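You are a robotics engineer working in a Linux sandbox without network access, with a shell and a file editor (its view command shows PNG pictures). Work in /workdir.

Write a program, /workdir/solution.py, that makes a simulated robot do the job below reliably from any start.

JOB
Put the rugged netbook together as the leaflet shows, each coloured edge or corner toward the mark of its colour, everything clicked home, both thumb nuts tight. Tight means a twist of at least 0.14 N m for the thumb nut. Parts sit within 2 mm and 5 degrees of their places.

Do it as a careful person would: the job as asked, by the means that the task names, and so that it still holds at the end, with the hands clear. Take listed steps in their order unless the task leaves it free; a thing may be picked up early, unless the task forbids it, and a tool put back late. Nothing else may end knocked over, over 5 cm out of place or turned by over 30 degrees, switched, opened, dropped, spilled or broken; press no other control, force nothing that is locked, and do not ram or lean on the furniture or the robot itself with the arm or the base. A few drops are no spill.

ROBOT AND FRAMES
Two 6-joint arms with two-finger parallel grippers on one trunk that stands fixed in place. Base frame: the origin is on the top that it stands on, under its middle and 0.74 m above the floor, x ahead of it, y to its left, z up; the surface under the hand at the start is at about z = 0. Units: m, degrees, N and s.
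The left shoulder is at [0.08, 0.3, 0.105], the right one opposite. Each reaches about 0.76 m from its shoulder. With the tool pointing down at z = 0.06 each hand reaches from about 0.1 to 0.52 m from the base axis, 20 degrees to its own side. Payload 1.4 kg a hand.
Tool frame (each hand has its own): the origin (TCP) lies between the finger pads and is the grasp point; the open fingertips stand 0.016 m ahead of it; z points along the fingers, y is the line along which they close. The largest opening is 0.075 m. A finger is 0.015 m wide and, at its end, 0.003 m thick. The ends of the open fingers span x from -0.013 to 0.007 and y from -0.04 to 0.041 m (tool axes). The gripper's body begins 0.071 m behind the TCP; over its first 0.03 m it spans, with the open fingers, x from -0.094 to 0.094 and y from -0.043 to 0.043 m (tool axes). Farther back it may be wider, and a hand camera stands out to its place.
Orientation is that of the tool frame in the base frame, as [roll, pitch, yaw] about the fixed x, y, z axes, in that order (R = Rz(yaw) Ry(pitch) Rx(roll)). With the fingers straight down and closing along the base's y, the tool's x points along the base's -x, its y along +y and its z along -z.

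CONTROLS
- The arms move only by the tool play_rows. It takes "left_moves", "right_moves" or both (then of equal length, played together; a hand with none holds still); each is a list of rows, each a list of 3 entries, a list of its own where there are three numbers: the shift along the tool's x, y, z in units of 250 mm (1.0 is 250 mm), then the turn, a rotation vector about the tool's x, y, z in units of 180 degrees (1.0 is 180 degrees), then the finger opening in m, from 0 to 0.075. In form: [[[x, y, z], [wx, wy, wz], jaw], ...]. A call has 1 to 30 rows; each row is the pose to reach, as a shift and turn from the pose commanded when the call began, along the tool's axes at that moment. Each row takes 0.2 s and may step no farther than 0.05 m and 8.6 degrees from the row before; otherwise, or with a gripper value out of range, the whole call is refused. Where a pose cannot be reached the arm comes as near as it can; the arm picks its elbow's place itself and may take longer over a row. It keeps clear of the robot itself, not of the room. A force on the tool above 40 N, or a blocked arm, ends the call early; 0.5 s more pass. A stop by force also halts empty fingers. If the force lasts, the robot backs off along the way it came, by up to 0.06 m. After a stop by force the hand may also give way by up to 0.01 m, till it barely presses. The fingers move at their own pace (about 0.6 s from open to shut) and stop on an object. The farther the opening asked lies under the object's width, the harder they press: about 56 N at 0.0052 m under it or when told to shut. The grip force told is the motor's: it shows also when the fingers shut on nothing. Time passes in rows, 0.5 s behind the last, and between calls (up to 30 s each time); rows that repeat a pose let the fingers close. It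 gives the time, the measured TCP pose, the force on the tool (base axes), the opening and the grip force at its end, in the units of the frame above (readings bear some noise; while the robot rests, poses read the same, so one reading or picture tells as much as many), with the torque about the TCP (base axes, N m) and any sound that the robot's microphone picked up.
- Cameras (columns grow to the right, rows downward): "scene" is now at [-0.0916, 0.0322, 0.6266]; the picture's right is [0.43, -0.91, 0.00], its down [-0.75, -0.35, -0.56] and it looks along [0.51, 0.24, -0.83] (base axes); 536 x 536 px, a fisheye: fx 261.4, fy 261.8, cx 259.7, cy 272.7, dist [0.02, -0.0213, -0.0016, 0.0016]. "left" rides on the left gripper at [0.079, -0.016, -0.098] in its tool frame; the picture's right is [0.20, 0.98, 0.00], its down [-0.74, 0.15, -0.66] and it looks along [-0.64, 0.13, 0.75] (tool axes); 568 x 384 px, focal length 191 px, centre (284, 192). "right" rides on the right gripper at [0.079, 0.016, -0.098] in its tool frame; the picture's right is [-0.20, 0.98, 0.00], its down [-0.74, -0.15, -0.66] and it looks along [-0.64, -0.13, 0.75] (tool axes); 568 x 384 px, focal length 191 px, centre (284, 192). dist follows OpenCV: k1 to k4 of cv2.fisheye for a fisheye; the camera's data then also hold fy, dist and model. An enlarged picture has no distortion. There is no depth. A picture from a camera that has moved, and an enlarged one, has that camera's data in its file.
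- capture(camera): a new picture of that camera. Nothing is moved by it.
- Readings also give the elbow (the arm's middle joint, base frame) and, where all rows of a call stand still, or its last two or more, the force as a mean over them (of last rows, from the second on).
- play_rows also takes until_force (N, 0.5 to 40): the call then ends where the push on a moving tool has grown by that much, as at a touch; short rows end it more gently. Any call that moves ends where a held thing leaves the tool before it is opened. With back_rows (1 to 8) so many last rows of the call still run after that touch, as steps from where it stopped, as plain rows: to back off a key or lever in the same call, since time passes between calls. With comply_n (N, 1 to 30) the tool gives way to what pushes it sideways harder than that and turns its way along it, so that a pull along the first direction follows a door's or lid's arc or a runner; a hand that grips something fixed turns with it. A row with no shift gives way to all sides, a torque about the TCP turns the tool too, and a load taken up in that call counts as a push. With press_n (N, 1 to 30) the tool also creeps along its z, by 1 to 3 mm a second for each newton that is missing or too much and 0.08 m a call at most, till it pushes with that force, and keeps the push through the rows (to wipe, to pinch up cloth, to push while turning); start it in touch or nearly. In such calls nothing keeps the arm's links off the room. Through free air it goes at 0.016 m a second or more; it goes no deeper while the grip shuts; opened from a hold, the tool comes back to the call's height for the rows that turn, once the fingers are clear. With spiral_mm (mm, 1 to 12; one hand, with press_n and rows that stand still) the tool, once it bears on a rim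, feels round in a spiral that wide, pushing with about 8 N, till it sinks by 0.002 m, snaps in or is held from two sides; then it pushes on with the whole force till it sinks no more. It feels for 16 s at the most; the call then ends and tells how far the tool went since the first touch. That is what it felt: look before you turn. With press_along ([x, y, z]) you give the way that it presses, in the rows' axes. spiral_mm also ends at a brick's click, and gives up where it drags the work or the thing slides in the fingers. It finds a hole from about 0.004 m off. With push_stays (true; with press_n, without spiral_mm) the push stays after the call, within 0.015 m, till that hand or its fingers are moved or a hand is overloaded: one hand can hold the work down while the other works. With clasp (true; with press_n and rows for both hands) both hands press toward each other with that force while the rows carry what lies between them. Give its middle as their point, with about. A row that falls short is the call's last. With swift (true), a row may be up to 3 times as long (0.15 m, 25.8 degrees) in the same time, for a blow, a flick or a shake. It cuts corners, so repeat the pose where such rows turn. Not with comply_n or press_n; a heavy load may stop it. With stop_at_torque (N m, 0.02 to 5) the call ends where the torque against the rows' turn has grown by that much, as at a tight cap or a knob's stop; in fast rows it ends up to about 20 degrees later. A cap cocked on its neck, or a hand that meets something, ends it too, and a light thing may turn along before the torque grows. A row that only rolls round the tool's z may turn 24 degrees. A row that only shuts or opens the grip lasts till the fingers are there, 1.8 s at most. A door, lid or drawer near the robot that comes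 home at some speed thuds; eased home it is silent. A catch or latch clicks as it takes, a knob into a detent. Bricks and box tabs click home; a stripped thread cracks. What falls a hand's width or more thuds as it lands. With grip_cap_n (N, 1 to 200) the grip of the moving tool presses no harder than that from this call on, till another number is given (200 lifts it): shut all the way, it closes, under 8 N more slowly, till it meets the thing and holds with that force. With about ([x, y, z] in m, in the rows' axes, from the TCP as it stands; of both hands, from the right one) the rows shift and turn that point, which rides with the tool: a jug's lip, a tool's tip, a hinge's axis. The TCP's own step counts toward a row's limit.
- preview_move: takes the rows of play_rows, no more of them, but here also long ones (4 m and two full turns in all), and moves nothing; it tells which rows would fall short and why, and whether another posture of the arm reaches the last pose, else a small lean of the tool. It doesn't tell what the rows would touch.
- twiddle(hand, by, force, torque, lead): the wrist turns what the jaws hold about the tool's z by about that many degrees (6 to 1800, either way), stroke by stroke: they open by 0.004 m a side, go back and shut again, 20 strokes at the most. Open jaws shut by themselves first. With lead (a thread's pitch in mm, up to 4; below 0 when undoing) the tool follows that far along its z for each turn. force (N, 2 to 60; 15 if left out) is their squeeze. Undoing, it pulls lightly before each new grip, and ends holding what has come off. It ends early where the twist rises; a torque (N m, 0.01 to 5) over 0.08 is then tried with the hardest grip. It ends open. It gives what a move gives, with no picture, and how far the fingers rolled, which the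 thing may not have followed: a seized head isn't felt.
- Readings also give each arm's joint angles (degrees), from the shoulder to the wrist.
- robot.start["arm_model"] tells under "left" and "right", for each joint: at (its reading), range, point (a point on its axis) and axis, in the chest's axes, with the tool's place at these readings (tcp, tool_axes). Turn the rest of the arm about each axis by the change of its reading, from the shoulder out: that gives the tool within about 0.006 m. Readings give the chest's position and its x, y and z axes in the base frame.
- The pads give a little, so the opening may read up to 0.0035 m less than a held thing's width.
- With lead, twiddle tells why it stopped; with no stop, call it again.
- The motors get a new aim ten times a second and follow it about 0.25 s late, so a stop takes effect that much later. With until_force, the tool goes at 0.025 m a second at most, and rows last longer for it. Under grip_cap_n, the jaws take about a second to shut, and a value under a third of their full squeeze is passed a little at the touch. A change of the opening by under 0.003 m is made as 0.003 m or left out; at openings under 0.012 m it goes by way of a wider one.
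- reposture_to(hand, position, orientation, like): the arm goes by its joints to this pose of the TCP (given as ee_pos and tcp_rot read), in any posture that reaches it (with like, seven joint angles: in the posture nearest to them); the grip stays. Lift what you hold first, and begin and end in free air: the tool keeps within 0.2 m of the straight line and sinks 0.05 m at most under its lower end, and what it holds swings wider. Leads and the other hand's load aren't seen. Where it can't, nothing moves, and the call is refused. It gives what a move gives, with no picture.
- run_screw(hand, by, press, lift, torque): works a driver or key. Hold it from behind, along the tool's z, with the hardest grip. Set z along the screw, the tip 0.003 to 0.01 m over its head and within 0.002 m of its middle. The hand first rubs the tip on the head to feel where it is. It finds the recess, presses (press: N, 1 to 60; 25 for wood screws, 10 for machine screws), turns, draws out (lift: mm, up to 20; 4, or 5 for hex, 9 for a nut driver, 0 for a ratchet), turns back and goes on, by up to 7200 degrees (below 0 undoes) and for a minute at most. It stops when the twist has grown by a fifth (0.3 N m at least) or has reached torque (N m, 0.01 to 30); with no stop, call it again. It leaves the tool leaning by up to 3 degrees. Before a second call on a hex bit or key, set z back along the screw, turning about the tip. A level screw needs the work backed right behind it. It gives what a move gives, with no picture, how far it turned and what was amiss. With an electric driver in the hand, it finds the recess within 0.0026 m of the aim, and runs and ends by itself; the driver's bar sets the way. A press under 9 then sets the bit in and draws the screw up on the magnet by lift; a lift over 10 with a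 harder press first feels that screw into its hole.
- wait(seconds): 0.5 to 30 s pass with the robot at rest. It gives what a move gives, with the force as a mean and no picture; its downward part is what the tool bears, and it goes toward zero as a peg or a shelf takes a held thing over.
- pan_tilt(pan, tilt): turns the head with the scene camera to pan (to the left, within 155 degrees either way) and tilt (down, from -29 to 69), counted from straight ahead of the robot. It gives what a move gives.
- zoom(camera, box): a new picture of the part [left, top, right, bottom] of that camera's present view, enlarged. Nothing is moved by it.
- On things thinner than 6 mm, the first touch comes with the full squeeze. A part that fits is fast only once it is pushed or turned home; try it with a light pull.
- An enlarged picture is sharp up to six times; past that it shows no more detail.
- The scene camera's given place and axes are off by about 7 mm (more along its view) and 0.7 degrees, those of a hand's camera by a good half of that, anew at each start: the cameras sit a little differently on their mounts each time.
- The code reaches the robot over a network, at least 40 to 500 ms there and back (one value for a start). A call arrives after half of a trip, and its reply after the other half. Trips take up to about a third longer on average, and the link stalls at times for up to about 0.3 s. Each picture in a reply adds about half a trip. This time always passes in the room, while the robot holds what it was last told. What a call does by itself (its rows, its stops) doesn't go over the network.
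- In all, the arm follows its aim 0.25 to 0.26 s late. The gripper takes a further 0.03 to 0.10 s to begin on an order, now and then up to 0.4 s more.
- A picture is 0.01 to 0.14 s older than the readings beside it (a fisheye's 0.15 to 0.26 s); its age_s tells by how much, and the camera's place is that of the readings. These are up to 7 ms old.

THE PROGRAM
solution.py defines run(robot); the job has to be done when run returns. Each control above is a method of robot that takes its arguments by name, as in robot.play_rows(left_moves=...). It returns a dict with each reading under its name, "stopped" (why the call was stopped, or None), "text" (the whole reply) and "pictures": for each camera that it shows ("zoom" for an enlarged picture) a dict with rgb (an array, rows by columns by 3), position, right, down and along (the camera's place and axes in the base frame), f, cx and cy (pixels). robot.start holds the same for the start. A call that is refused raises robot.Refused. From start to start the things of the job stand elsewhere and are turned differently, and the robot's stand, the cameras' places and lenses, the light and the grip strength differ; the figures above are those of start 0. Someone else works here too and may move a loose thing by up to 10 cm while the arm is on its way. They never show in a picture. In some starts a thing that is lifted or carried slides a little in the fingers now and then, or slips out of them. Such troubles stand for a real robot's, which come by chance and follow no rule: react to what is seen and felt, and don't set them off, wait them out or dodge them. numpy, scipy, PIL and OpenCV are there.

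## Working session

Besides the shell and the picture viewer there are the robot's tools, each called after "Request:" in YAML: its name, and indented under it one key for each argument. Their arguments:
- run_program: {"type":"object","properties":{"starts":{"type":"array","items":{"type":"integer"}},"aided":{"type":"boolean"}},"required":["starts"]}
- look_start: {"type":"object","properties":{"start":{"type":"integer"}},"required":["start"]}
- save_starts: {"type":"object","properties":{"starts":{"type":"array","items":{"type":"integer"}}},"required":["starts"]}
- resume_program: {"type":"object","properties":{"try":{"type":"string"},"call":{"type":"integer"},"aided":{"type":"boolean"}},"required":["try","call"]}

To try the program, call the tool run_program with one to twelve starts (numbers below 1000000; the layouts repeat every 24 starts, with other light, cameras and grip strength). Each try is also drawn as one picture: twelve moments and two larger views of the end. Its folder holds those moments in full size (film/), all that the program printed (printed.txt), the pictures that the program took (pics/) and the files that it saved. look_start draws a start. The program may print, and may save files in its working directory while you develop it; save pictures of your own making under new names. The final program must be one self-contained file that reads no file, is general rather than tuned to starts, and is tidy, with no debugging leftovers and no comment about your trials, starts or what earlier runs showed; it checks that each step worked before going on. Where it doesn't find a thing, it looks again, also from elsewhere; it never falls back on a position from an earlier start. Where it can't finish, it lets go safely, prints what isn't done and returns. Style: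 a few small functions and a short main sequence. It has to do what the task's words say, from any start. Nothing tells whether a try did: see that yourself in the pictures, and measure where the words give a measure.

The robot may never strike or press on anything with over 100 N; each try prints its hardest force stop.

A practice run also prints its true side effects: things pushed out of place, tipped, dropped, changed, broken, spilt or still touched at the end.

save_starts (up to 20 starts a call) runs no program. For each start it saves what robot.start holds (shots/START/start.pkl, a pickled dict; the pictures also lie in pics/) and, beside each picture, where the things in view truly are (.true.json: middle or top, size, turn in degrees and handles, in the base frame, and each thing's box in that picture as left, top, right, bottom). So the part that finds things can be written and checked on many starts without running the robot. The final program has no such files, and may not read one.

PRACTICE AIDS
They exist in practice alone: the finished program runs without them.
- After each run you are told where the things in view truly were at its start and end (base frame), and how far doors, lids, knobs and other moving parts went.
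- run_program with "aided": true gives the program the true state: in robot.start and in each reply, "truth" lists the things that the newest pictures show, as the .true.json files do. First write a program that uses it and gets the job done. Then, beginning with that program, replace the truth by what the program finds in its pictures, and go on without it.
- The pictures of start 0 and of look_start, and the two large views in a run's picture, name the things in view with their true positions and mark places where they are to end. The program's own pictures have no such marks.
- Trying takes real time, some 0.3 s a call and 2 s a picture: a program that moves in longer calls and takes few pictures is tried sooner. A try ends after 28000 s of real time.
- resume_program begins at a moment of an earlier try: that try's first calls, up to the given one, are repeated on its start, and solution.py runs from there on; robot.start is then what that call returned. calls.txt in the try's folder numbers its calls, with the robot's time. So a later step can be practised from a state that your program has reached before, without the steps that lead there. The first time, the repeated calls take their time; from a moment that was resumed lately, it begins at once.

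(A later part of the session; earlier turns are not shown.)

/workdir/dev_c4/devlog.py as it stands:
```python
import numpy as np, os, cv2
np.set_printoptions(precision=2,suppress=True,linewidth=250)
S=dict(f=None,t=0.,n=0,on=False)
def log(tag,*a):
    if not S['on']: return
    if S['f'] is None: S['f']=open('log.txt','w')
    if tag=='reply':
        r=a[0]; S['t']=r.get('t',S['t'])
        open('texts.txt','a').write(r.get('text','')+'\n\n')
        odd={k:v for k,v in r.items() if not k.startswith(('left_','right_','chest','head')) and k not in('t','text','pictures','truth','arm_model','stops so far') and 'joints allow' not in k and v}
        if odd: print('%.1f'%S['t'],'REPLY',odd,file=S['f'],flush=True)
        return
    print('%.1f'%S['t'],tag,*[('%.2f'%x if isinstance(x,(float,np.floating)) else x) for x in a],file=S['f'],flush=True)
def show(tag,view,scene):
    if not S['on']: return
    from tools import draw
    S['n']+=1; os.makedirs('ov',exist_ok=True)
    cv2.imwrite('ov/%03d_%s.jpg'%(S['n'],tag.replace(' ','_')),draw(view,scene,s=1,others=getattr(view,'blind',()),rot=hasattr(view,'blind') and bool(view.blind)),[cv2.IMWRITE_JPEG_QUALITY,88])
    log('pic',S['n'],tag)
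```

```bash
cd /workdir/dev && cat vis.py shapes.py
```

```text
from collections import namedtuple
from contextlib import suppress
from functools import lru_cache
from itertools import accumulate, islice, product

import cv2
import numpy as np
from scipy.spatial.transform import Rotation

MM = 0.001
UP = np.array([0.0, 0.0, 1.0])


# ---------------------------------------------------------------- poses (4 x 4 matrices)

def turn(vector):
    return cv2.Rodrigues(np.asarray(vector, float))[0]


def turn_of(matrix):
    return Rotation.from_matrix(matrix[:3, :3]).as_rotvec()


def pose(place=(0, 0, 0), rotation=np.eye(3)):
    result = np.eye(4)
    result[:3, :3], result[:3, 3] = rotation, place
    return result


def flat(x=0.0, y=0.0, z=0.0, yaw=0.0):
    return pose((x, y, z), turn(UP * np.radians(yaw)))


def inv(p):
    return pose(-p[:3, :3].T @ p[:3, 3], p[:3, :3].T)


def apply(p, points):
    return np.asarray(points) @ p[:3, :3].T + p[:3, 3]


def nudge(p, step):
    """The pose moved by a shift and a turn along its own axes."""
    return p @ pose(step[:3], turn(step[3:]))


def between(a, b):
    """The step that nudges pose a to pose b."""
    d = inv(a) @ b
    return np.r_[d[:3, 3], turn_of(d)]


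def yaw_of(p):
    return np.degrees(np.arctan2(p[1, 0], p[0, 0]))


def unit(v):
    return v / (np.linalg.norm(v, axis=-1, keepdims=True) + 1e-12)


def spread(mm, degrees):
    """Standard deviations of a pose along and about its own axes."""
    return np.r_[np.broadcast_to(mm, 3) * MM, np.radians(np.broadcast_to(degrees, 3))]


# ---------------------------------------------------------------- shapes made of convex blocks (given in mm)

def block(lower, upper, low, high, colour, traced=True):
    """A convex block between two level polygons. The edges of traced blocks are looked for in pictures."""
    rings = [np.c_[np.array(ring, float), np.full(len(ring), z)] * MM for ring, z in ((lower, low), (upper, high))]
    return *rings, np.array(colour, float), traced


def prism(corners, low, high, colour, traced=True):
    return block(corners, corners, low, high, colour, traced)


def oblong(x0, x1, y0, y1):
    return np.array([[x0, y0], [x1, y0], [x1, y1], [x0, y1]])


def slab(x0, x1, y0, y1, low, high, colour, traced=True):
    return prism(oblong(x0, x1, y0, y1), low, high, colour, traced)


def box(x, y, width, depth, low, high, colour, traced=True):
    return slab(x - width / 2, x + width / 2, y - depth / 2, y + depth / 2, low, high, colour, traced)


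def disc(x, y, width, low, high, colour, traced=True, depth=None):
    angles = np.arange(20) * np.pi / 10
    radii = np.array([width, depth or width]) / 2 * 1.008
    return prism(np.c_[np.cos(angles), np.sin(angles)] * radii + [x, y], low, high, colour, traced)


class Shape:
    """Convex blocks, kept as bounding planes and as points along their edges."""

    def __init__(self, blocks, spacing=1.5 * MM):
        self.blocks = blocks
        planes, colours, edges, self.first = [], [], [], []
        for lower, upper, colour, traced in blocks:
            low, high = lower[0, 2], upper[0, 2]
            along_lower, along_upper = np.roll(lower, -1, 0) - lower, np.roll(upper, -1, 0) - upper
            out = unit(np.cross(along_lower, upper - lower))
            self.first.append(len(planes))
            planes += [[0, 0, 1, high], [0, 0, -1, -low], *np.c_[out, (out * lower).sum(1)]]
            colours += [colour] + [0.6 * colour] * (len(lower) + 1)
            for i in range(len(lower) if traced else 0):
                lines = [(upper[i], along_upper[i], UP, out[i], 0)]
                if high - low > 0.6 * MM:
                    lines += [(lower[i], along_lower[i], -UP, out[i], 0),
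                              (lower[i], upper[i] - lower[i], out[i - 1], out[i], len(lower) > 8)]
                for origin, run, one, other, smooth in lines:
                    count = max(1, int(np.linalg.norm(run) / spacing))
                    points = origin + np.arange(1, count + 1)[:, None] / (count + 1) * run
                    edges.append(np.c_[points, np.tile([*unit(run), *one, *other, smooth], (count, 1))])
        self.planes, self.colours = np.array(planes, np.float32), np.array(colours)
        self.owner = np.searchsorted(self.first, np.arange(len(planes)), 'right') - 1
        self.edges = np.concatenate([np.zeros((0, 13)), *edges])
        self.corners = np.concatenate([ring for b in blocks for ring in b[:2]])

    def cast(self, eye, rays):
        """How far each ray runs to the shape, and the colour that it meets."""
        facing = rays.astype(np.float32) @ self.planes[:, :3].T
        facing[facing == 0] = 1e-9
        reach = (self.planes[:, 3] - self.planes[:, :3] @ eye.astype(np.float32)) / facing
        entries = np.where(facing < 0, reach, -np.inf)
        enter = np.maximum.reduceat(entries, self.first, axis=1)
        leave = np.minimum.reduceat(np.where(facing > 0, reach, np.inf), self.first, axis=1)
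        enter[(enter > leave) | (enter < 0)] = np.inf
        nearest = enter.argmin(1)
        face = np.where(self.owner == nearest[:, None], entries, -np.inf).argmax(1)
        return enter.min(1), self.colours[face]

    def gaps(self, points):
        """About how far each point lies from the shape; below zero inside it."""
        beyond = points.astype(np.float32) @ self.planes[:, :3].T - self.planes[:, 3]
        return np.maximum.reduceat(beyond, self.first, axis=1).min(1)


# ---------------------------------------------------------------- fitting a shape to pictures

class View:
    """One picture without distortion. Points are given in the camera's frame."""

    def __init__(self, picture):
        self.f, self.centre = picture['f'], np.array([picture['cx'], picture['cy']]) - 0.5
        self.rgb = cv2.GaussianBlur(picture['rgb'].astype(np.float32), (0, 0), 0.6)
        self.size = np.array(self.rgb.shape[1::-1])
        axes = np.array([picture['right'], picture['down'], picture['along']]).T
        self.told = pose(picture['position'], Rotation.from_matrix(axes).as_matrix())

    def pixels(self, points):
        return self.f * points[..., :2] / np.maximum(points[..., 2:], 1e-3) + self.centre

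    def rays(self, pixels):
        return np.c_[(pixels - self.centre) / self.f, np.ones(len(pixels))]

    def holds(self, pixels, margin=2):
        return ((pixels > margin) & (pixels < self.size - 1 - margin)).all(-1)

    def colours(self, pixels):
        grid = pixels.reshape(len(pixels), -1, 2).astype(np.float32)
        found = cv2.remap(self.rgb, grid, None, cv2.INTER_LINEAR, borderMode=cv2.BORDER_REPLICATE)
        return found.reshape(*pixels.shape[:-1], 3)


def trace(scene, rays, backdrop):
    """Depth and colour along camera rays; scene lists (shape, pose in the camera's frame)."""
    depth, colour = np.full(len(rays), np.inf), np.tile(np.array(backdrop, float), (len(rays), 1))
    for shape, place in scene:
        reach, met = shape.cast(inv(place)[:3, 3], rays @ place[:3, :3])
        nearer = reach < depth
        depth[nearer], colour[nearer] = reach[nearer], met[nearer]
    return depth, colour


def expected_edges(view, shape, place, others, most=700):
    """The edge points that the view should show: their indices, normals and changes of colour."""
    edges = shape.edges
    sight = inv(place)[:3, 3] - edges[:, :3]
    one, other = (sight * edges[:, 6:9]).sum(1) > 0, (sight * edges[:, 9:12]).sum(1) > 0
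    points = apply(place, edges[:, :3])
    pixels = view.pixels(points)
    index = np.flatnonzero(np.where(edges[:, 12] > 0, one != other, one | other) & view.holds(pixels, 4))
    index = np.random.default_rng(0).permutation(index)[:3 * most]
    points, pixels = points[index], pixels[index]
    ahead = view.pixels(points + 1e-4 * edges[index, 3:6] @ place[:3, :3].T)
    normals = unit(ahead - pixels)[:, ::-1] * [1, -1]
    rays = view.rays(np.r_[pixels, pixels + 1.2 * normals, pixels - 1.2 * normals])
    depth, colour = trace([(shape, place), *others], rays, (np.nan,) * 3)
    depth, colour = depth.reshape(3, -1), colour.reshape(3, -1, 3)
    change = colour[1] - colour[2]
    known = ~np.isnan(change[:, 0])
    shown = (depth[0] > points[:, 2] - 0.4 * MM) & (depth[1:].min(0) > points[:, 2] - 6 * MM)
    keep = np.flatnonzero(shown & (~known | (np.linalg.norm(change, axis=1) > 14)))[:most]
    return index[keep], normals[keep], change[keep]


def edge_strength(view, pixels, normals, change, reach):
    """How well the picture shows each expected edge, at half-pixel steps along its normal."""
    steps = np.arange(-2 * reach - 2, 2 * reach + 3) / 2
    line = pixels[:, None] + steps[:, None] * normals[:, None]
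    side = (normals[:, ::-1] * [1.2, -1.2])[:, None]
    profile = view.colours(line - side) + view.colours(line) + view.colours(line + side)
    slope = (profile[:, 4:] - profile[:, :-4]) / 3
    size = np.linalg.norm(slope, axis=2)
    agree = np.maximum((slope * unit(np.nan_to_num(change))[:, None]).sum(2), 0)
    return steps[2:-2], np.where(np.isnan(change[:, :1]), size, agree ** 2 / (size + 1e-6))


def edge_candidates(view, pixels, normals, change, reach, count=3):
    """Offsets along the normals of the clearest edges, and a weight for each."""
    steps, strength = edge_strength(view, pixels, normals, change, reach)
    before, here, after = strength[:, :-2], strength[:, 1:-1], strength[:, 2:]
    peaks = np.where((here >= before) & (here > after) & (here > 4), here, 0)
    offsets = steps[1:-1] + 0.25 * (before - after) / np.minimum(before - 2 * here + after, -1e-6)
    best = np.argsort(-peaks, 1)[:, :count]
    peaks, offsets = np.take_along_axis(peaks, best, 1), np.take_along_axis(offsets, best, 1)
    weights = peaks / (peaks + 15) * peaks / (peaks[:, :1] + 1e-6)
    return np.where(peaks > 0, offsets, 0), weights


def edge_slopes(view, place, points, normals):
    """How each edge point moves along its normal, in pixels, when the pose is nudged."""
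    seen = apply(place, points)
    slope = np.c_[normals, -(normals * seen[:, :2]).sum(1) / seen[:, 2]] * view.f / seen[:, 2:]
    slope = slope @ place[:3, :3]
    return np.c_[slope, np.cross(points, slope)]


def fit(view, shape, guess, doubt, others, reaches, start=None):
    """Fits the shape's pose in the camera's frame to its edges in the view.

    doubt gives the standard deviations of the guess, reaches how far to look in each round (mm).
    Returns the pose, the share of the expected edges that were found and the pose's covariance.
    """
    place, prior = guess if start is None else start, np.diag(doubt ** -2.0)
    share, information = 0.0, prior
    for reach in reaches:
        index, normals, change = expected_edges(view, shape, place, others)
        if len(index) < 12:
            return place, 0.0, np.diag(doubt ** 2)
        points = shape.edges[index, :3]
        seen, slopes = apply(place, points), edge_slopes(view, place, points, normals)
        span = max(2, int(round(reach * MM * view.f / np.median(seen[:, 2]))))
        offsets, weights = edge_candidates(view, view.pixels(seen), normals, change, span)
        step, back = np.zeros(6), between(place, guess)
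        for scale in np.maximum(np.geomspace(0.6, 0.15, 8) * span, 0.8):
            misses = offsets - (slopes @ step)[:, None]
            belief = weights / (1 + (misses / scale) ** 2) ** 2
            pick = belief.argmax(1)[:, None]
            weight = np.take_along_axis(belief, pick, 1)[:, 0] / (4 * scale ** 2)
            information = prior + (slopes.T * weight) @ slopes
            target = np.take_along_axis(offsets, pick, 1)[:, 0]
            step = np.linalg.solve(information, prior @ back + slopes.T @ (weight * target))
        place = nudge(place, step)
        share = np.mean(((np.abs(misses) < 1.3) & (weights > 0.1)).any(1))
    return place, share, np.linalg.inv(information)


def best_fit(view, shape, guess, doubt, others, reaches, tries, enough=0.85):
    """Fits from the guess and then, till enough edges are found, from other poses within the doubt."""
    steps, fits = np.random.default_rng(0).uniform(-1.5, 1.5, (tries, 6)) * doubt, []
    for step in [np.zeros(6), *steps]:
        found = fit(view, shape, guess, doubt, others, reaches, nudge(guess, step))
        fits.append((found[1] - 0.02 * np.linalg.norm(between(guess, found[0]) / doubt), found))
        if found[1] > enough:
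            break
    return max(fits, key=lambda pair: pair[0])[1]


# ---------------------------------------------------------------- searching for a shape on the bench

BLUE, PINK, UNKNOWN = (68, 95, 122), (160, 115, 121), (np.nan,) * 3


def tones(rgb):
    """Two measures of hue and one of brightness, all zero for the blue bench mat."""
    red, green, blue = np.moveaxis(np.log((np.asarray(rgb, np.float32) + 8) / (np.array(BLUE, np.float32) + 8)), -1, 0)
    return np.stack([red - green, blue - green, 0.1 * (red + 2 * green + blue)], -1)


def near_hue(found, colour, width):
    return np.linalg.norm((found - tones(colour))[..., :2], axis=-1) < width


def balanced(rgb, valid):
    """The tones without the camera's colour cast, going by the blue mat or else by the pink one."""
    found = tones(rgb)
    blue, pink = valid & near_hue(found, BLUE, 0.16), valid & near_hue(found, PINK, 0.13)
    if blue.sum() > 0.3 * pink.sum():
        return found - np.median(found[blue], 0)
    return found - np.median(found[pink], 0) + tones(PINK) if pink.any() else found


def plane_grid(place, half, step, height):
    """A grid of points at the given height over a pose; rows run along its y, columns along its x."""
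    count = np.ceil(np.broadcast_to(half, 2) / step).astype(int)
    x, y = np.meshgrid(np.arange(-count[0], count[0] + 1) * step, np.arange(-count[1], count[1] + 1) * step)
    return apply(place, np.stack([x, y, np.full(x.shape, height)], -1))


def rectify(view, grid, others):
    """At the grid's points: how the view differs from what lies beneath them, the tones of that, and which are seen."""
    pixels, sparse, size = view.pixels(grid), grid[1::3, 1::3], grid.shape[1::-1]
    depth, colour = trace(others, sparse.reshape(-1, 3), BLUE)
    clear = ((depth > 1 - 0.008 / sparse[..., 2].ravel()) & ~np.isnan(colour[:, 0])).reshape(sparse.shape[:2]).astype(np.uint8)
    valid = view.holds(pixels) & (grid[..., 2] > 0.01) & (cv2.resize(clear, size) > 0)
    beneath = cv2.resize(np.nan_to_num(tones(colour)).reshape(sparse.shape), size) * valid[..., None]
    found = balanced(view.colours(pixels), valid)
    found *= 1 - np.exp(-(np.linalg.norm((found - tones(PINK))[..., :2], axis=-1, keepdims=True) / 0.14) ** 4)
    return found * valid[..., None] - beneath, beneath, valid


def likeness(found, beneath, valid, shape, place, grid, margin):
    """For each shift over the rectified picture: how much it looks like the shape does from the camera."""
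    def slide(picture, pattern):
        return cv2.matchTemplate(picture.astype(np.float32), pattern, cv2.TM_CCORR)

    depth, colour = trace([(shape, place)], grid.reshape(-1, 3), BLUE)
    body = np.isfinite(depth).reshape(grid.shape[:2]).astype(np.float32)
    mask = cv2.dilate(body, cv2.getStructuringElement(cv2.MORPH_ELLIPSE, (2 * margin + 1,) * 2))
    wanted, body = (cv2.GaussianBlur(image, (0, 0), 0.7) for image in (tones(colour).reshape(grid.shape), body))
    power = (wanted ** 2).sum(2)
    seen, agreement = slide(valid, power), slide(found, wanted)
    scale = slide((found ** 2).sum(2), mask) + seen + 0.4 * (power.sum() - seen)
    if beneath.any():
        agreement -= slide((found * beneath).sum(2), body)
        scale += slide((beneath ** 2).sum(2), body ** 2) - 2 * slide(beneath, wanted * body[..., None])
    return 2 * agreement / (scale + 0.02 * power.sum())


def edge_maps(rgb):
    """For each of twelve directions: how clearly the picture shows an edge that runs that way."""
    maps = []
    for angle in np.radians(range(0, 180, 15)):
        y, x = np.mgrid[-6:7, -6:7]
        along, across = x * np.cos(angle) + y * np.sin(angle), y * np.cos(angle) - x * np.sin(angle)
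        kernel = across * np.exp(-along ** 2 / 18 - across ** 2 / 1.5)
        maps.append(np.linalg.norm(cv2.filter2D(rgb, -1, kernel / np.abs(kernel).sum()), axis=2))
    maps = np.maximum(maps - 0.6 * np.roll(maps, 6, 0), 0)
    return np.array([cv2.dilate(strength / (strength + 4), np.ones((3, 3))) for strength in maps.astype(np.float32)])


def outlined(maps, shape, place, yaw, step, shifts):
    """For each shift over the rectified picture: how clearly the upper edges of the turned shape show."""
    edges = shape.edges[shape.edges[:, 8] > 0.9]
    edges, eye, top = edges[::len(edges) // 120 + 1], inv(place)[:3, 3], shape.corners[:, 2].max()
    points = apply(flat(yaw=yaw), edges[:, :3])
    cells = (eye + (points - eye) * (top - eye[2]) / (points[:, 2:] - eye[2])) / step + maps.shape[1] // 2 - shifts
    ways = np.round((np.degrees(np.arctan2(edges[:, 4], edges[:, 3])) + yaw) / 15).astype(int) % 12
    size = 2 * shifts + 1
    return sum(maps[way, y:y + size, x:x + size] for way, (x, y, _) in zip(ways, cells.round().astype(int))) / len(ways)


def search(view, shape, guess, radius, yaws, others, by_edges=False):
    """The likeliest of the shape's poses that lie level with the guess and within radius of it: (likeness, pose)."""
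    extent = np.linalg.norm(shape.corners[:, :2], axis=1).max()
    step, top = max(extent / 36, 0.5 * MM, radius / 100, guess[2, 3] / view.f), shape.corners[:, 2].max()
    margin, shifts = int(round(3 * MM / step)) + 1, int(radius / step)
    grid = plane_grid(guess, extent + top + margin * step, step, top)
    wide = plane_grid(guess, (len(grid) // 2 + shifts - 0.1) * step, step, top)
    rectified = rectify(view, wide, others)
    scores = np.array([likeness(*rectified, shape, guess @ flat(yaw=yaw), grid, margin) for yaw in yaws])
    if by_edges:
        maps = edge_maps(view.colours(view.pixels(wide))) * rectified[2]
        scores = np.clip(scores, 0, 0.7) * [outlined(maps, shape, guess, yaw, step, shifts) for yaw in yaws]
    k, row, column = np.unravel_index(scores.argmax(), scores.shape)
    return scores.max(), guess @ flat((column - shifts) * step, (row - shifts) * step, 0, yaws[k])
from vis import *


# ---------------------------------------------------------------- the netbook and its parts
# The netbook's frame lies on the middle of the mainboard, with y toward the battery bay. Each part's frame lies
# under its middle (the heat sink's under its plate), turned as the part sits in the netbook.

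BOARD, GREEN, DARK, BLACK, GREY = (38, 72, 50), (40, 90, 55), (40, 40, 42), (15, 15, 15), (76, 77, 81)
WHITE, CREAM, STEEL, COPPER, TAN = (190, 190, 188), (160, 157, 145), (130, 130, 130), (150, 85, 40), (160, 135, 85)
YELLOW, ORANGE, RED, NAVY, PURPLE = (175, 145, 35), (195, 95, 25), (160, 30, 35), (35, 62, 115), (62, 40, 95)
RIM, FLOOR = 14.8, -20.6
BOARD_HEIGHT = 23.5 * MM
STUDS = [(36, 68.5), (36, -68.5)]
PEGS = [(-137, -66.5), (-137, 117.4), (137, -66.5), (137, 117.4)]


def holes(places, width, top, colour=BLACK):
    return [disc(x, y, width, top, top + 0.05, colour) for x, y in places]


def brackets(x, y, width, depth, leg):
    """The four corner brackets round a seat."""
    corners = [(x + i * (width / 2 + 3), y + j * (depth / 2 + 3), i, j) for i, j in product((1, -1), repeat=2)]
    return [slab(*sorted([u, u - i * a]), *sorted([v, v - j * b]), 0, 4.7, DARK, False)
            for u, v, i, j in corners for a, b in ((leg + 2.5, 2.5), (2.5, leg + 2.5))]


def pins(x, y, dx, dy, top):
    return [box(x + k * dx, y + k * dy, 2.6, 2.6, 0, top, STEEL, False) for k in (1, -1)]


NETBOOK = Shape([
    slab(-127, 127, -80, 80, FLOOR, 0, BOARD, False), slab(-103.5, 103.5, 83.25, 132.65, FLOOR, -3, GREY),
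    slab(-149.4, -122.2, -82.4, 132.65, FLOOR, RIM, GREY), slab(122.2, 149.4, -82.4, 132.65, FLOOR, RIM, GREY),
    slab(-122.2, 122.2, -82.4, -77.65, FLOOR, RIM, GREY), slab(-122.2, 122.2, 77.6, 83.25, FLOOR, RIM, GREY),
    slab(-122.2, -103.5, 83.25, 132.65, FLOOR, RIM, GREY), slab(103.5, 122.2, 83.25, 132.65, FLOOR, RIM, GREY),
    slab(126, 146.15, -4.6, 55.65, RIM, RIM + 0.15, WHITE), slab(46.85, 79.05, 78.55, 83.75, RIM, RIM + 0.3, ORANGE),
    box(-16.05, 45.5, 32.9, 32.9, 0, 2, TAN), prism([[-45.15, 63.3], [-33.75, 74.65], [-45.15, 74.65]], 0, 0.2, WHITE),
    box(80, 50.55, 34.15, 5, 0, 0.55, ORANGE), box(105.55, 65.5, 6, 10, 0, 0.55, RED), disc(33, 38.5, 16, 0, 2.45, DARK),
    box(-4.05, 11.7, 56, 4, 0, 2, YELLOW), box(-4.05, -1.45, 60, 22.2, 0, 1.95, DARK),
    box(-4.05, -32.35, 56, 4, 0, 2, YELLOW), box(-4.05, -45.5, 60, 22.2, 0, 1.95, DARK),
    box(-80.1, -13.95, 20, 4, 0, 2, YELLOW), box(-80.1, -26.5, 23.9, 21.1, 0, 1.95, DARK),
    *[box(x, y, side, side, 0, 0.9, DARK)
      for x, y, side in [(-95, 65.5, 9.9), (60, 61.5, 8.9), (-50.1, -22.5, 7.9), (42, -14.5, 11.9)]],
    *[disc(x, y, 12, 0, 15, GREY) for x, y in STUDS], *[disc(x, y, 5, 15, 25, (160,) * 3) for x, y in STUDS],
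    *[disc(x, y, 6.85, RIM, 18.4, (55,) * 3) for x, y in PEGS],
    *brackets(-16.05, 45.5, 35, 35, 4.1), *brackets(-4.05, -1.5, 67.6, 30, 5), *brackets(-4.05, -45.5, 67.6, 30, 5),
    *brackets(-80.1, -26.5, 30, 26.8, 4), *brackets(80, 9.5, 54, 78.5, 9.8), *brackets(92, 65.5, 14, 16, 2.5),
    *[box(33 + i * 8.7, 38.5 + j * 8.7, 5, 5, 0, 6.2, DARK, False) for i, j in product((1, -1), repeat=2)],
    *pins(-77.9, 19.5, 21, 21, 7), *pins(-16.05, 45.5, 24, 14, 14.4), *pins(-78, -55.5, 24, 0, 8),
    *pins(78, -55.5, 24, 0, 8)], 2 * MM)

HULL = Shape([slab(-151, 151, -84, 134, FLOOR, RIM + 1, UNKNOWN, False)])

SHAPES = {
    'fan': Shape([box(0, 0, 50, 50, 0, 10.7, DARK), disc(0, 0, 18.2, 10.7, 11, STEEL),
                  *holes([(21, 21), (-21, -21)], 4.2, 10.7)], MM),
    'processor': Shape([box(0, 0, 35, 35, 0, 1.8, GREEN), box(0, 0, 24, 24, 1.8, 3, STEEL),
                        prism([[-17.1, 7.3], [-7.3, 17.1], [-17.1, 17.1]], 1.8, 1.95, WHITE)], MM),
    'heat sink': Shape([box(0, 0, 60.4, 40.2, 0, 3, COPPER), *holes([(24, 14), (-24, -14)], 3.8, 3),
                        slab(-5, 15, -3.8, 3.8, 3, 6, COPPER, False), slab(-102.7, -24, 8.3, 15.85, 3, 6, COPPER),
                        slab(-102.7, -95.2, -3.5, 8.3, 3, 6, COPPER), slab(-102.8, -89.9, -50, -3.5, -2.3, 8, COPPER)]),
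    'clip': Shape([box(0, 0, 65.8, 10.8, 0, 2.5, BLUE, False), box(0, 0, 65.8, 10.8, 2.5, 2.6, STEEL),
                   *holes([(27.8, 0), (-27.8, 0)], 3.9, 2.6, BLUE)], MM),
    'coin cell': Shape([disc(0, 0, 20, 0, 3.1, BLUE, False), disc(0, 0, 20, 3.1, 3.2, STEEL)], MM),
    'wireless card': Shape([box(0, 0, 30, 26.9, 0, 1.3, PURPLE), slab(-13.1, 13.1, 9.1, 13.4, 1.3, 1.45, YELLOW),
                            box(0, -2, 24, 18, 1.3, 3.2, STEEL), box(0, -2, 20.1, 13.1, 3.2, 3.3, WHITE)], MM),
    'memory': Shape([box(0, 0, 67.8, 29.9, 1.1, 2.5, NAVY), slab(-31.3, 31.3, 11.05, 14.85, 2.5, 2.65, YELLOW),
                     *[box(x, -1.7, 11.1, 14.1, 2.5, 3.9, DARK) for x in (-22.2, -8.05, 8.05, 22.2)],
                     box(-15.1, -1.7, 24.3, 10.3, 3.9, 4, WHITE)], MM),
    'speaker': Shape([box(0, 0, 56, 15.8, 0, 12, DARK), disc(0, 0, 29, 12, 12.2, STEEL, depth=11.2),
                      *holes([(24, 0), (-24, 0)], 4.1, 12)], MM),
    'inlet': Shape([box(0, 0, 13.6, 15.75, 0, 12, CREAM), slab(2.65, 6.75, -7.2, 7.2, 12, 12.1, RED)], 0.7 * MM),
    'disk': Shape([box(0, 0, 54, 78.3, 0, 8.4, BLUE, False), box(0, 0, 54, 78.3, 8.4, 8.5, STEEL),
                   slab(-22.1, 22.1, -28.4, 11.8, 8.5, 8.6, WHITE), slab(-20, 20, 36.15, 39, 8.5, 8.8, ORANGE)]),
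    'cover': Shape([box(0, 0, 250, 164.2, 0, 2, GREY), box(0, 0, 129, 13, 2, 12, GREY, False),
                    slab(-78.4, -22, -58.2, -31.9, 2, 2.1, WHITE), *holes(STUDS, 6.5, 2, BLUE),
                    *[box(-80.2, 29 + 5 * k, 40, 2.2, 2, 2.1, DARK, abs(k) == 3) for k in range(-3, 4)]], 2 * MM),
    'nut': Shape([disc(0, 0, 19.65, 0, 9, BLUE, False), disc(0, 0, 19.65, 9, 9.1, STEEL),
                  *holes([(0, 0)], 5.65, 9.1, (40, 55, 70))], MM),
    'battery': Shape([box(0, 0, 206, 47.4, 0, 20, DARK), slab(-81, -20.7, -12.8, -4.9, 20, 20.1, WHITE),
                      slab(47.5, 80.9, -24, -21.2, 1, 20.3, ORANGE)], 2 * MM),
    'foot': Shape([disc(0, 0, 18, 0, 11.5, ORANGE), disc(0, 0, 15, 11.5, 13, ORANGE, False)], MM),
}

# What else stands about: the leaflet from the middle of its lower edge, the pink mat from its middle, and the robot's
# own mast and arm bases, and the room that an arm has to leave round that mast and round the other arm's base.
LEAFLET = Shape([block(oblong(-5, 200, -213, 213), oblong(128, 150, -213, 213), 0, 270, UNKNOWN, False)])
PINK_MAT = Shape([box(0, 0, 212, 238, 0, 4, PINK, False)])
STANDS = Shape([disc(-8, 0, 112, 0, 12, UNKNOWN, False),
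                block(oblong(-60, 34, -42, 42), oblong(-160, -50, -42, 42), 0, 400, UNKNOWN, False),
                *[disc(60, y, 100, 0, 170, UNKNOWN, False) for y in (300, -300)],
                *[box(60, y, 84, 220, 0, 2, UNKNOWN, False) for y in (300, -300)]])
MAST_ROOM = Shape([block(oblong(-60, 50, -56, 56), oblong(-160, 0, -56, 56), 0, 400, UNKNOWN, False)])
BASE_ROOM = Shape([disc(0, 0, 180, 0, 250, UNKNOWN, False)])


@lru_cache(200)
def fingers(width):
    """Both fingers in the hand's frame at this opening (m)."""
    levels = [(0, 6, -0.15, 2.93), (26.3, 29.3, 0.75, 7.54), (66, 64.2, 3.34, 24.3)]
    blocks = []
    for side in (1, -1):
        rings = [oblong(-6, back, *sorted(side * (width / MM / 2 + np.array(faces)))) for _, back, *faces in levels]
        blocks += [block(rings[k], rings[k + 1], levels[k][0], levels[k + 1][0], (60, 60, 60)) for k in (0, 1)]
    return Shape(blocks, MM)
```

```bash
cd /workdir; ls dev; cat dev/build.py
```

```text
__pycache__
an008.py
an009a.py
an009b.py
an009c.py
an010.py
an010b.py
an012.py
an012b.py
an015.py
an016.py
an021.py
an021b.py
an021c.py
an022.py
an024.py
an026.py
an_bias.py
an_k.py
arm.py
bot0.py
build.py
calib.py
devlog.py
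dt.sh
ed.py
exp1.py
exp10.py
exp2.py
exp3.py
exp4.py
exp5.py
exp6.py
exp7.py
exp8.py
exp9.py
fing0.py
fing1.py
fing2.py
fing3.py
fit_chassis.py
fit_chassis2.py
fit_chassis3.py
fit_chassis4.py
fit_cover.py
fit_parts.py
fit_parts2.py
fit_parts3.py
gather1.py
kin.py
lg.sh
main.py
mont.py
moved.py
off.py
ov.sh
plan.py
raw.py
seated.py
sfm.py
shapes.py
shapes_old.py
sm.sh
stitch.py
survey.py
t_bat.py
t_chain.py
t_choose.py
t_clip.py
t_coin.py
t_col.py
t_ext.py
t_fan.py
t_far.py
t_fing.py
t_inlet.py
t_mat.py
t_meas.py
t_mem.py
t_mos.py
t_net.py
t_ov.py
t_plan.py
t_reg.py
t_roll.py
t_rum.py
t_sink.py
t_spk.py
t_survey.py
t_sw.py
t_top.py
t_trav.py
t_why.py
t_x.py
texts.txt
tools.py
truth.py
tx.py
vis.py
whole.py
work.py
work_old.py
"""Joins the development modules into one file: build.py final|logged OUT."""
import re,sys,ast
mode,out=sys.argv[1:3]
HEAD='''"""Puts the rugged netbook together.

Every thing on the bench is modelled from convex blocks and located by fitting its edges to the pictures. The arms are
calibrated against the netbook. Then each part is taken, measured between the fingers, set into its seat, made fast
and checked, in the leaflet's order; a step that goes wrong is cleared up and begun anew.
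"""
'''
text=''
for name in 'vis shapes arm plan survey work main'.split():
    s=open(f'/workdir/dev/{name}.py').read()
    if name=='vis': s=s.replace('from scipy.spatial','from scipy.optimize import least_squares\nfrom scipy.spatial')
    else: s=re.sub(r'^from .* import .*\n','',s,flags=re.M)
    text+=s.strip('\n')+'\n\n\n'
if mode=='final':
    text=''.join(l for l in text.splitlines(True) if not re.match(r'\s*(log|show)\(',l) and not l.rstrip().endswith('#D'))
    assert not re.search(r'\b(show\(|(?<!np\.)log\(|U\b)',text)
else:
    text+='''import sys; sys.path.insert(0,'/workdir/dev')
import devlog,shapes
from devlog import log,show,U
devlog.S['on']=True; shapes.SHAPES=SHAPES
def run(robot):
    job=Job(robot)
    if persist(job,3,prepare):
        while job.todo:
            if not persist(job,8,fill,job.todo[0]):
                log('GAVEUP',job.todo[0].kind); print('GAVEUP',job.todo[0].kind); persist(job,1,let_go)
                job.todo=job.todo[1:]; job.loose=[p for p in job.loose if not job.in_netbook(p)]; job.tried,job.last_seen=[],None
    persist(job,3,let_go); log('END')
'''
text=HEAD+text.rstrip('\n')+'\n'
tree=ast.parse(text); open(out,'w').write(text)
print(len(text.splitlines()),'lines; longest',max(map(len,text.splitlines())))
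for f in ast.walk(tree):
    if isinstance(f,ast.FunctionDef):
        st={n.id for n in ast.walk(f) if isinstance(n,ast.Name) and isinstance(n.ctx,ast.Store)}|{a.arg for a in f.args.args}
        ld={n.id for n in ast.walk(f) if isinstance(n,ast.Name) and isinstance(n.ctx,ast.Load)}
        if mode=='final' and st-ld-{'_','self'}: print('unused in',f.name,st-ld-{'_','self'})
        if mode=='final' and len(re.findall(r'\b'+f.name+r'\b',text))<2 and f.name not in('run',): print('never called',f.name)
```

View /workdir/tmp/m0.png

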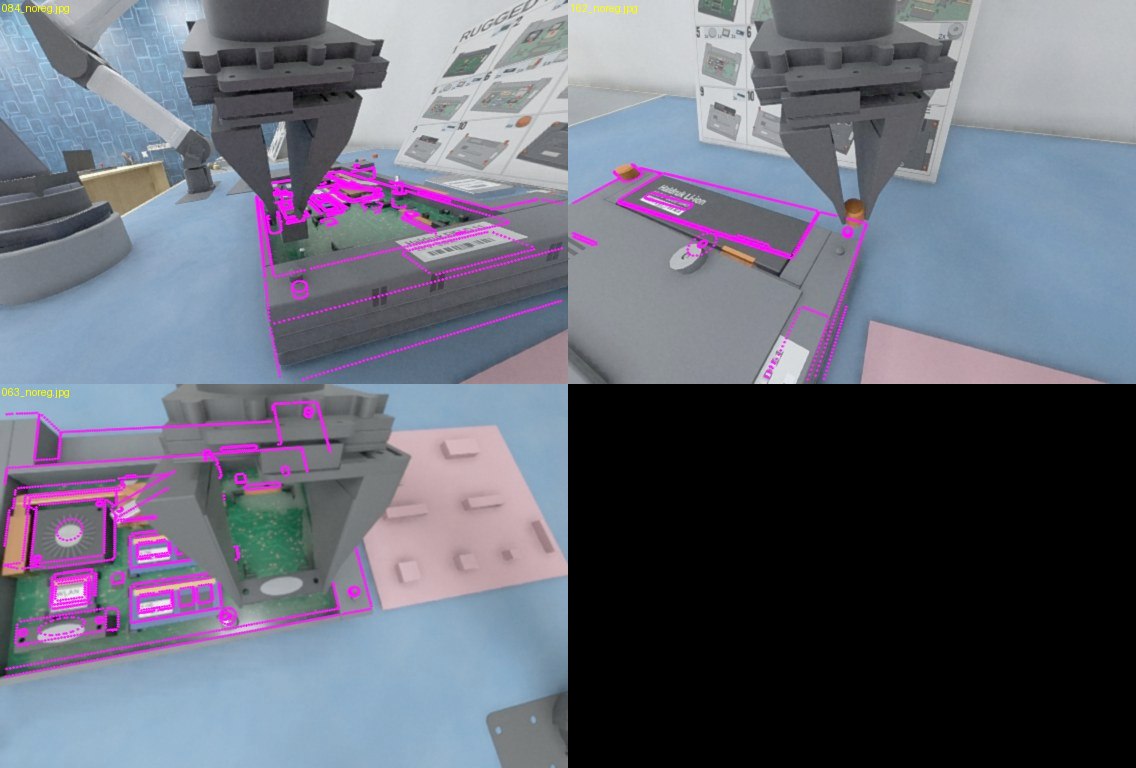

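```bash
cd /workdir/dev && cp -r /workdir/dev /tmp/devcopy_c14 2>/dev/null; mkdir -p ../backup/c14a && cp vis.py shapes.py arm.py plan.py survey.py work.py main.py ../backup/c14a/; cat sm.sh ov.sh; cat t_roll.py; cat off.py; grep -n "noreg" -B8 -A3 ../runs/029_start21/log.txt | grep -v "move\|reply" | cut -c1-170 | head -40
```

```text
#!/bin/bash
# summary of a run's log: usage sm.sh run [from_t] [to_t]
awk -v a=${2:-0} -v b=${3:-99999} '{split($1,p,"/"); if (p[1]+0>=a && p[1]+0<=b) print}' /workdir/runs/$1/log.txt | grep -E " (${P:-=====|DONE|MISHAP|SEATED|RUMMAGED|FINGERS|N|END|NUT|laid}) ?" | grep -v " move " | cut -c1-${W:-150}
#!/bin/bash
# overview of a run: one line per move
W=110 P="=====|MISHAP|SEATED|RUMMAGED|PREPARED|END|GAVEUP|CHECK|PUSHED" /workdir/dev/sm.sh $1 $2 $3 | awk '{ $1=substr($1,1,index($1,"/")-1); print}' | sed 's/strain//; s/\[.*\]//; s/MISHAP/!!/; s/SEATED/S/; s/CHECK [a-z ]*/C /; s/PUSHED/P/; s/True/+/; s/False/-/; s/\(\.[0-9]\)[0-9]/\1/g; s/  */ /g; s/the \(left\|right\) arm was stopped: //; s/stopped in row [0-9]* ([a-z ]*): //' | cut -c1-60 | paste -sd'|' | sed 's/|\([0-9]*\) =====/\n\1/g; s/|[0-9]* /|/g' | cut -c1-${X:-300}
from off import *
ims=[]
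for run,n in [('029_start23',121),('029_start23',122),('029_start23',123),('029_start21',130)]:
    v,m=meta(run,n); net=m['scene'][1][1]; seat=net@SEATS[15].place
    fits=[fit(v,SHAPES['battery'],seat,spread(15,(20,5,5)),v.blind,(4,3,2,1,.6),seat@pose((0,y,z),turn([np.radians(t),0,0]))) for y,z,t in product((0,.004),(0,.003,.006,.009),(7,0,-7,-14,-21,-28))]
    fits.sort(key=lambda f:-f[1])
    for f in fits[:2]: print(run,n,f[1],between(seat,f[0])*U)
    ims.append(draw(v,[(SHAPES['battery'],fits[0][0])],s=1,rot=True))
cv2.imwrite('/workdir/tmp/m0.png',np.vstack([np.hstack(ims[:2]),np.hstack(ims[2:])]))
from main import *
from tools import draw
import json,glob,re,pickle,os,sys
from PIL import Image
np.set_printoptions(precision=2,suppress=True,linewidth=200)
def pic(path):
    d=json.load(open(path[:-4]+'.json')); d['rgb']=np.array(Image.open(path).convert('RGB')); return d
_c={}
def rawpath(run,ov):
    if run not in _c: _c[run]={f:cv2.resize(cv2.imread(f)[::-1,::-1],(71,48),interpolation=cv2.INTER_AREA).mean(2).ravel() for f in glob.glob(f'/workdir/runs/{run}/pics/*.png')}
    o=cv2.resize(cv2.imread(glob.glob(f'/workdir/runs/{run}/ov/{ov:03d}_*.jpg')[0]),(71,48),interpolation=cv2.INTER_AREA).astype(float).mean(2).ravel()
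    return max(_c[run],key=lambda f:np.corrcoef(_c[run][f]**.6,o)[0,1])
def netbook(run):
    w=[float(x) for x in re.findall(r'-?\d+\.?\d*',[l for l in open(f'/workdir/runs/{run}/log.txt') if ' N [' in l][0].split(' N ')[1])]
    return flat(w[0]*MM,w[1]*MM,w[2]*MM,w[3])
def view_net(run,ov):
    v=View(pic(rawpath(run,ov))); v.blind=[]; N=netbook(run)
    best=max((fit(v,NETBOOK,inv(v.told)@N,spread(15,4),[],(10,8,6,4,2,1,1),inv(v.told)@N@flat(x,y,z)) for x,y,z in product((-.012,0,.012),(-.012,0,.012),(-.006,.006))),key=lambda f:f[1])
    return v,fit(v,NETBOOK,best[0],spread(15,4),[],(1,1,.6,.6))[0],best[1]
import truth,devlog,time
def offjob(run):
    st=int(run.split('start')[-1]); job=Job(truth.Fake(st%24)); job.netbook=netbook(run); V=[]
    for rgb,f,c,told,place in pickle.load(open(f'/workdir/runs/{run}/views.pkl','rb')):
        v=View.__new__(View); v.rgb,v.f,v.centre,v.told,v.place,v.blind=rgb.astype(np.float32),f,c,told,place,[]; v.size=np.array(rgb.shape[1::-1]); V.append(v)
    find_furniture(job,V); job.loose=[]
    for l in open(f'/workdir/runs/{run}/log.txt'):
        if ' PREPARED' in l or ' direct ' in l: break
        m=re.search(r' found ([a-z ]+) [\d.]+ \[(.*)\] (.*)',l)
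        if m: job.loose.append(Part(m[1],flat(*np.array(m[2].split(),float)*MM,float(m[3]))))
    return job,V
def meta(run,n):
    with open(f'/workdir/runs/{run}/meta.pkl','rb') as f:
        while True:
            m=pickle.load(f)
            if m['n']==n: break
    for p in sorted(glob.glob(f'/workdir/runs/{run}/pics/*.json')):
        d=json.load(open(p))
        if abs(d['f']-m['f'])<1e-3*m['f'] and np.allclose(d['position'],m['told'][:3,3],atol=2e-4) and abs(d['cx']-.5-m['centre'][0])<.1:
            v=View(pic(p[:-5]+'.png')); v.place=m['place']; v.blind=[(fingers(round(2*(w-.0243),4)),q) for w,q in m['blind']]; return v,m
1258-1410/2674 trim [0.   0.   1.12] -1.43
1260-1411/2676 trim [-0.47  0.44 -1.43] 0.29
1261-1412/2678 gripped [-0.86 -1.67  0.35 -0.25  0.13 -0.08] 14.70 15.80 55.60
1263-1415/2682 route 32.42 18
1265-1423/2699 register 0.27 [-0.78  3.   -1.04  0.51 -0.18 -0.06]
1266:1423/2700 pic 84 noreg
1267-1423/2700 MISHAP the netbook isn't seen where it stood
1269-1427/2708 route 56.82 11
--
2691-3406/6586 trim [ 0.    0.   -1.31] -0.05
2692-3407/6587 gripped [ 0.01  1.26  0.13 -0.04 -0.18  0.17] 14.10 18.00 54.50
2694-3410/6590 route 48.64 17
2696-3415/6599 register 0.34 [-3.75 -0.34 -3.53 -0.45 -0.49  0.1 ]
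2697:3415/6599 pic 162 noreg
2698-3415/6599 MISHAP the netbook isn't seen where it stood
2700-3419/6604 route 30.52 17
```

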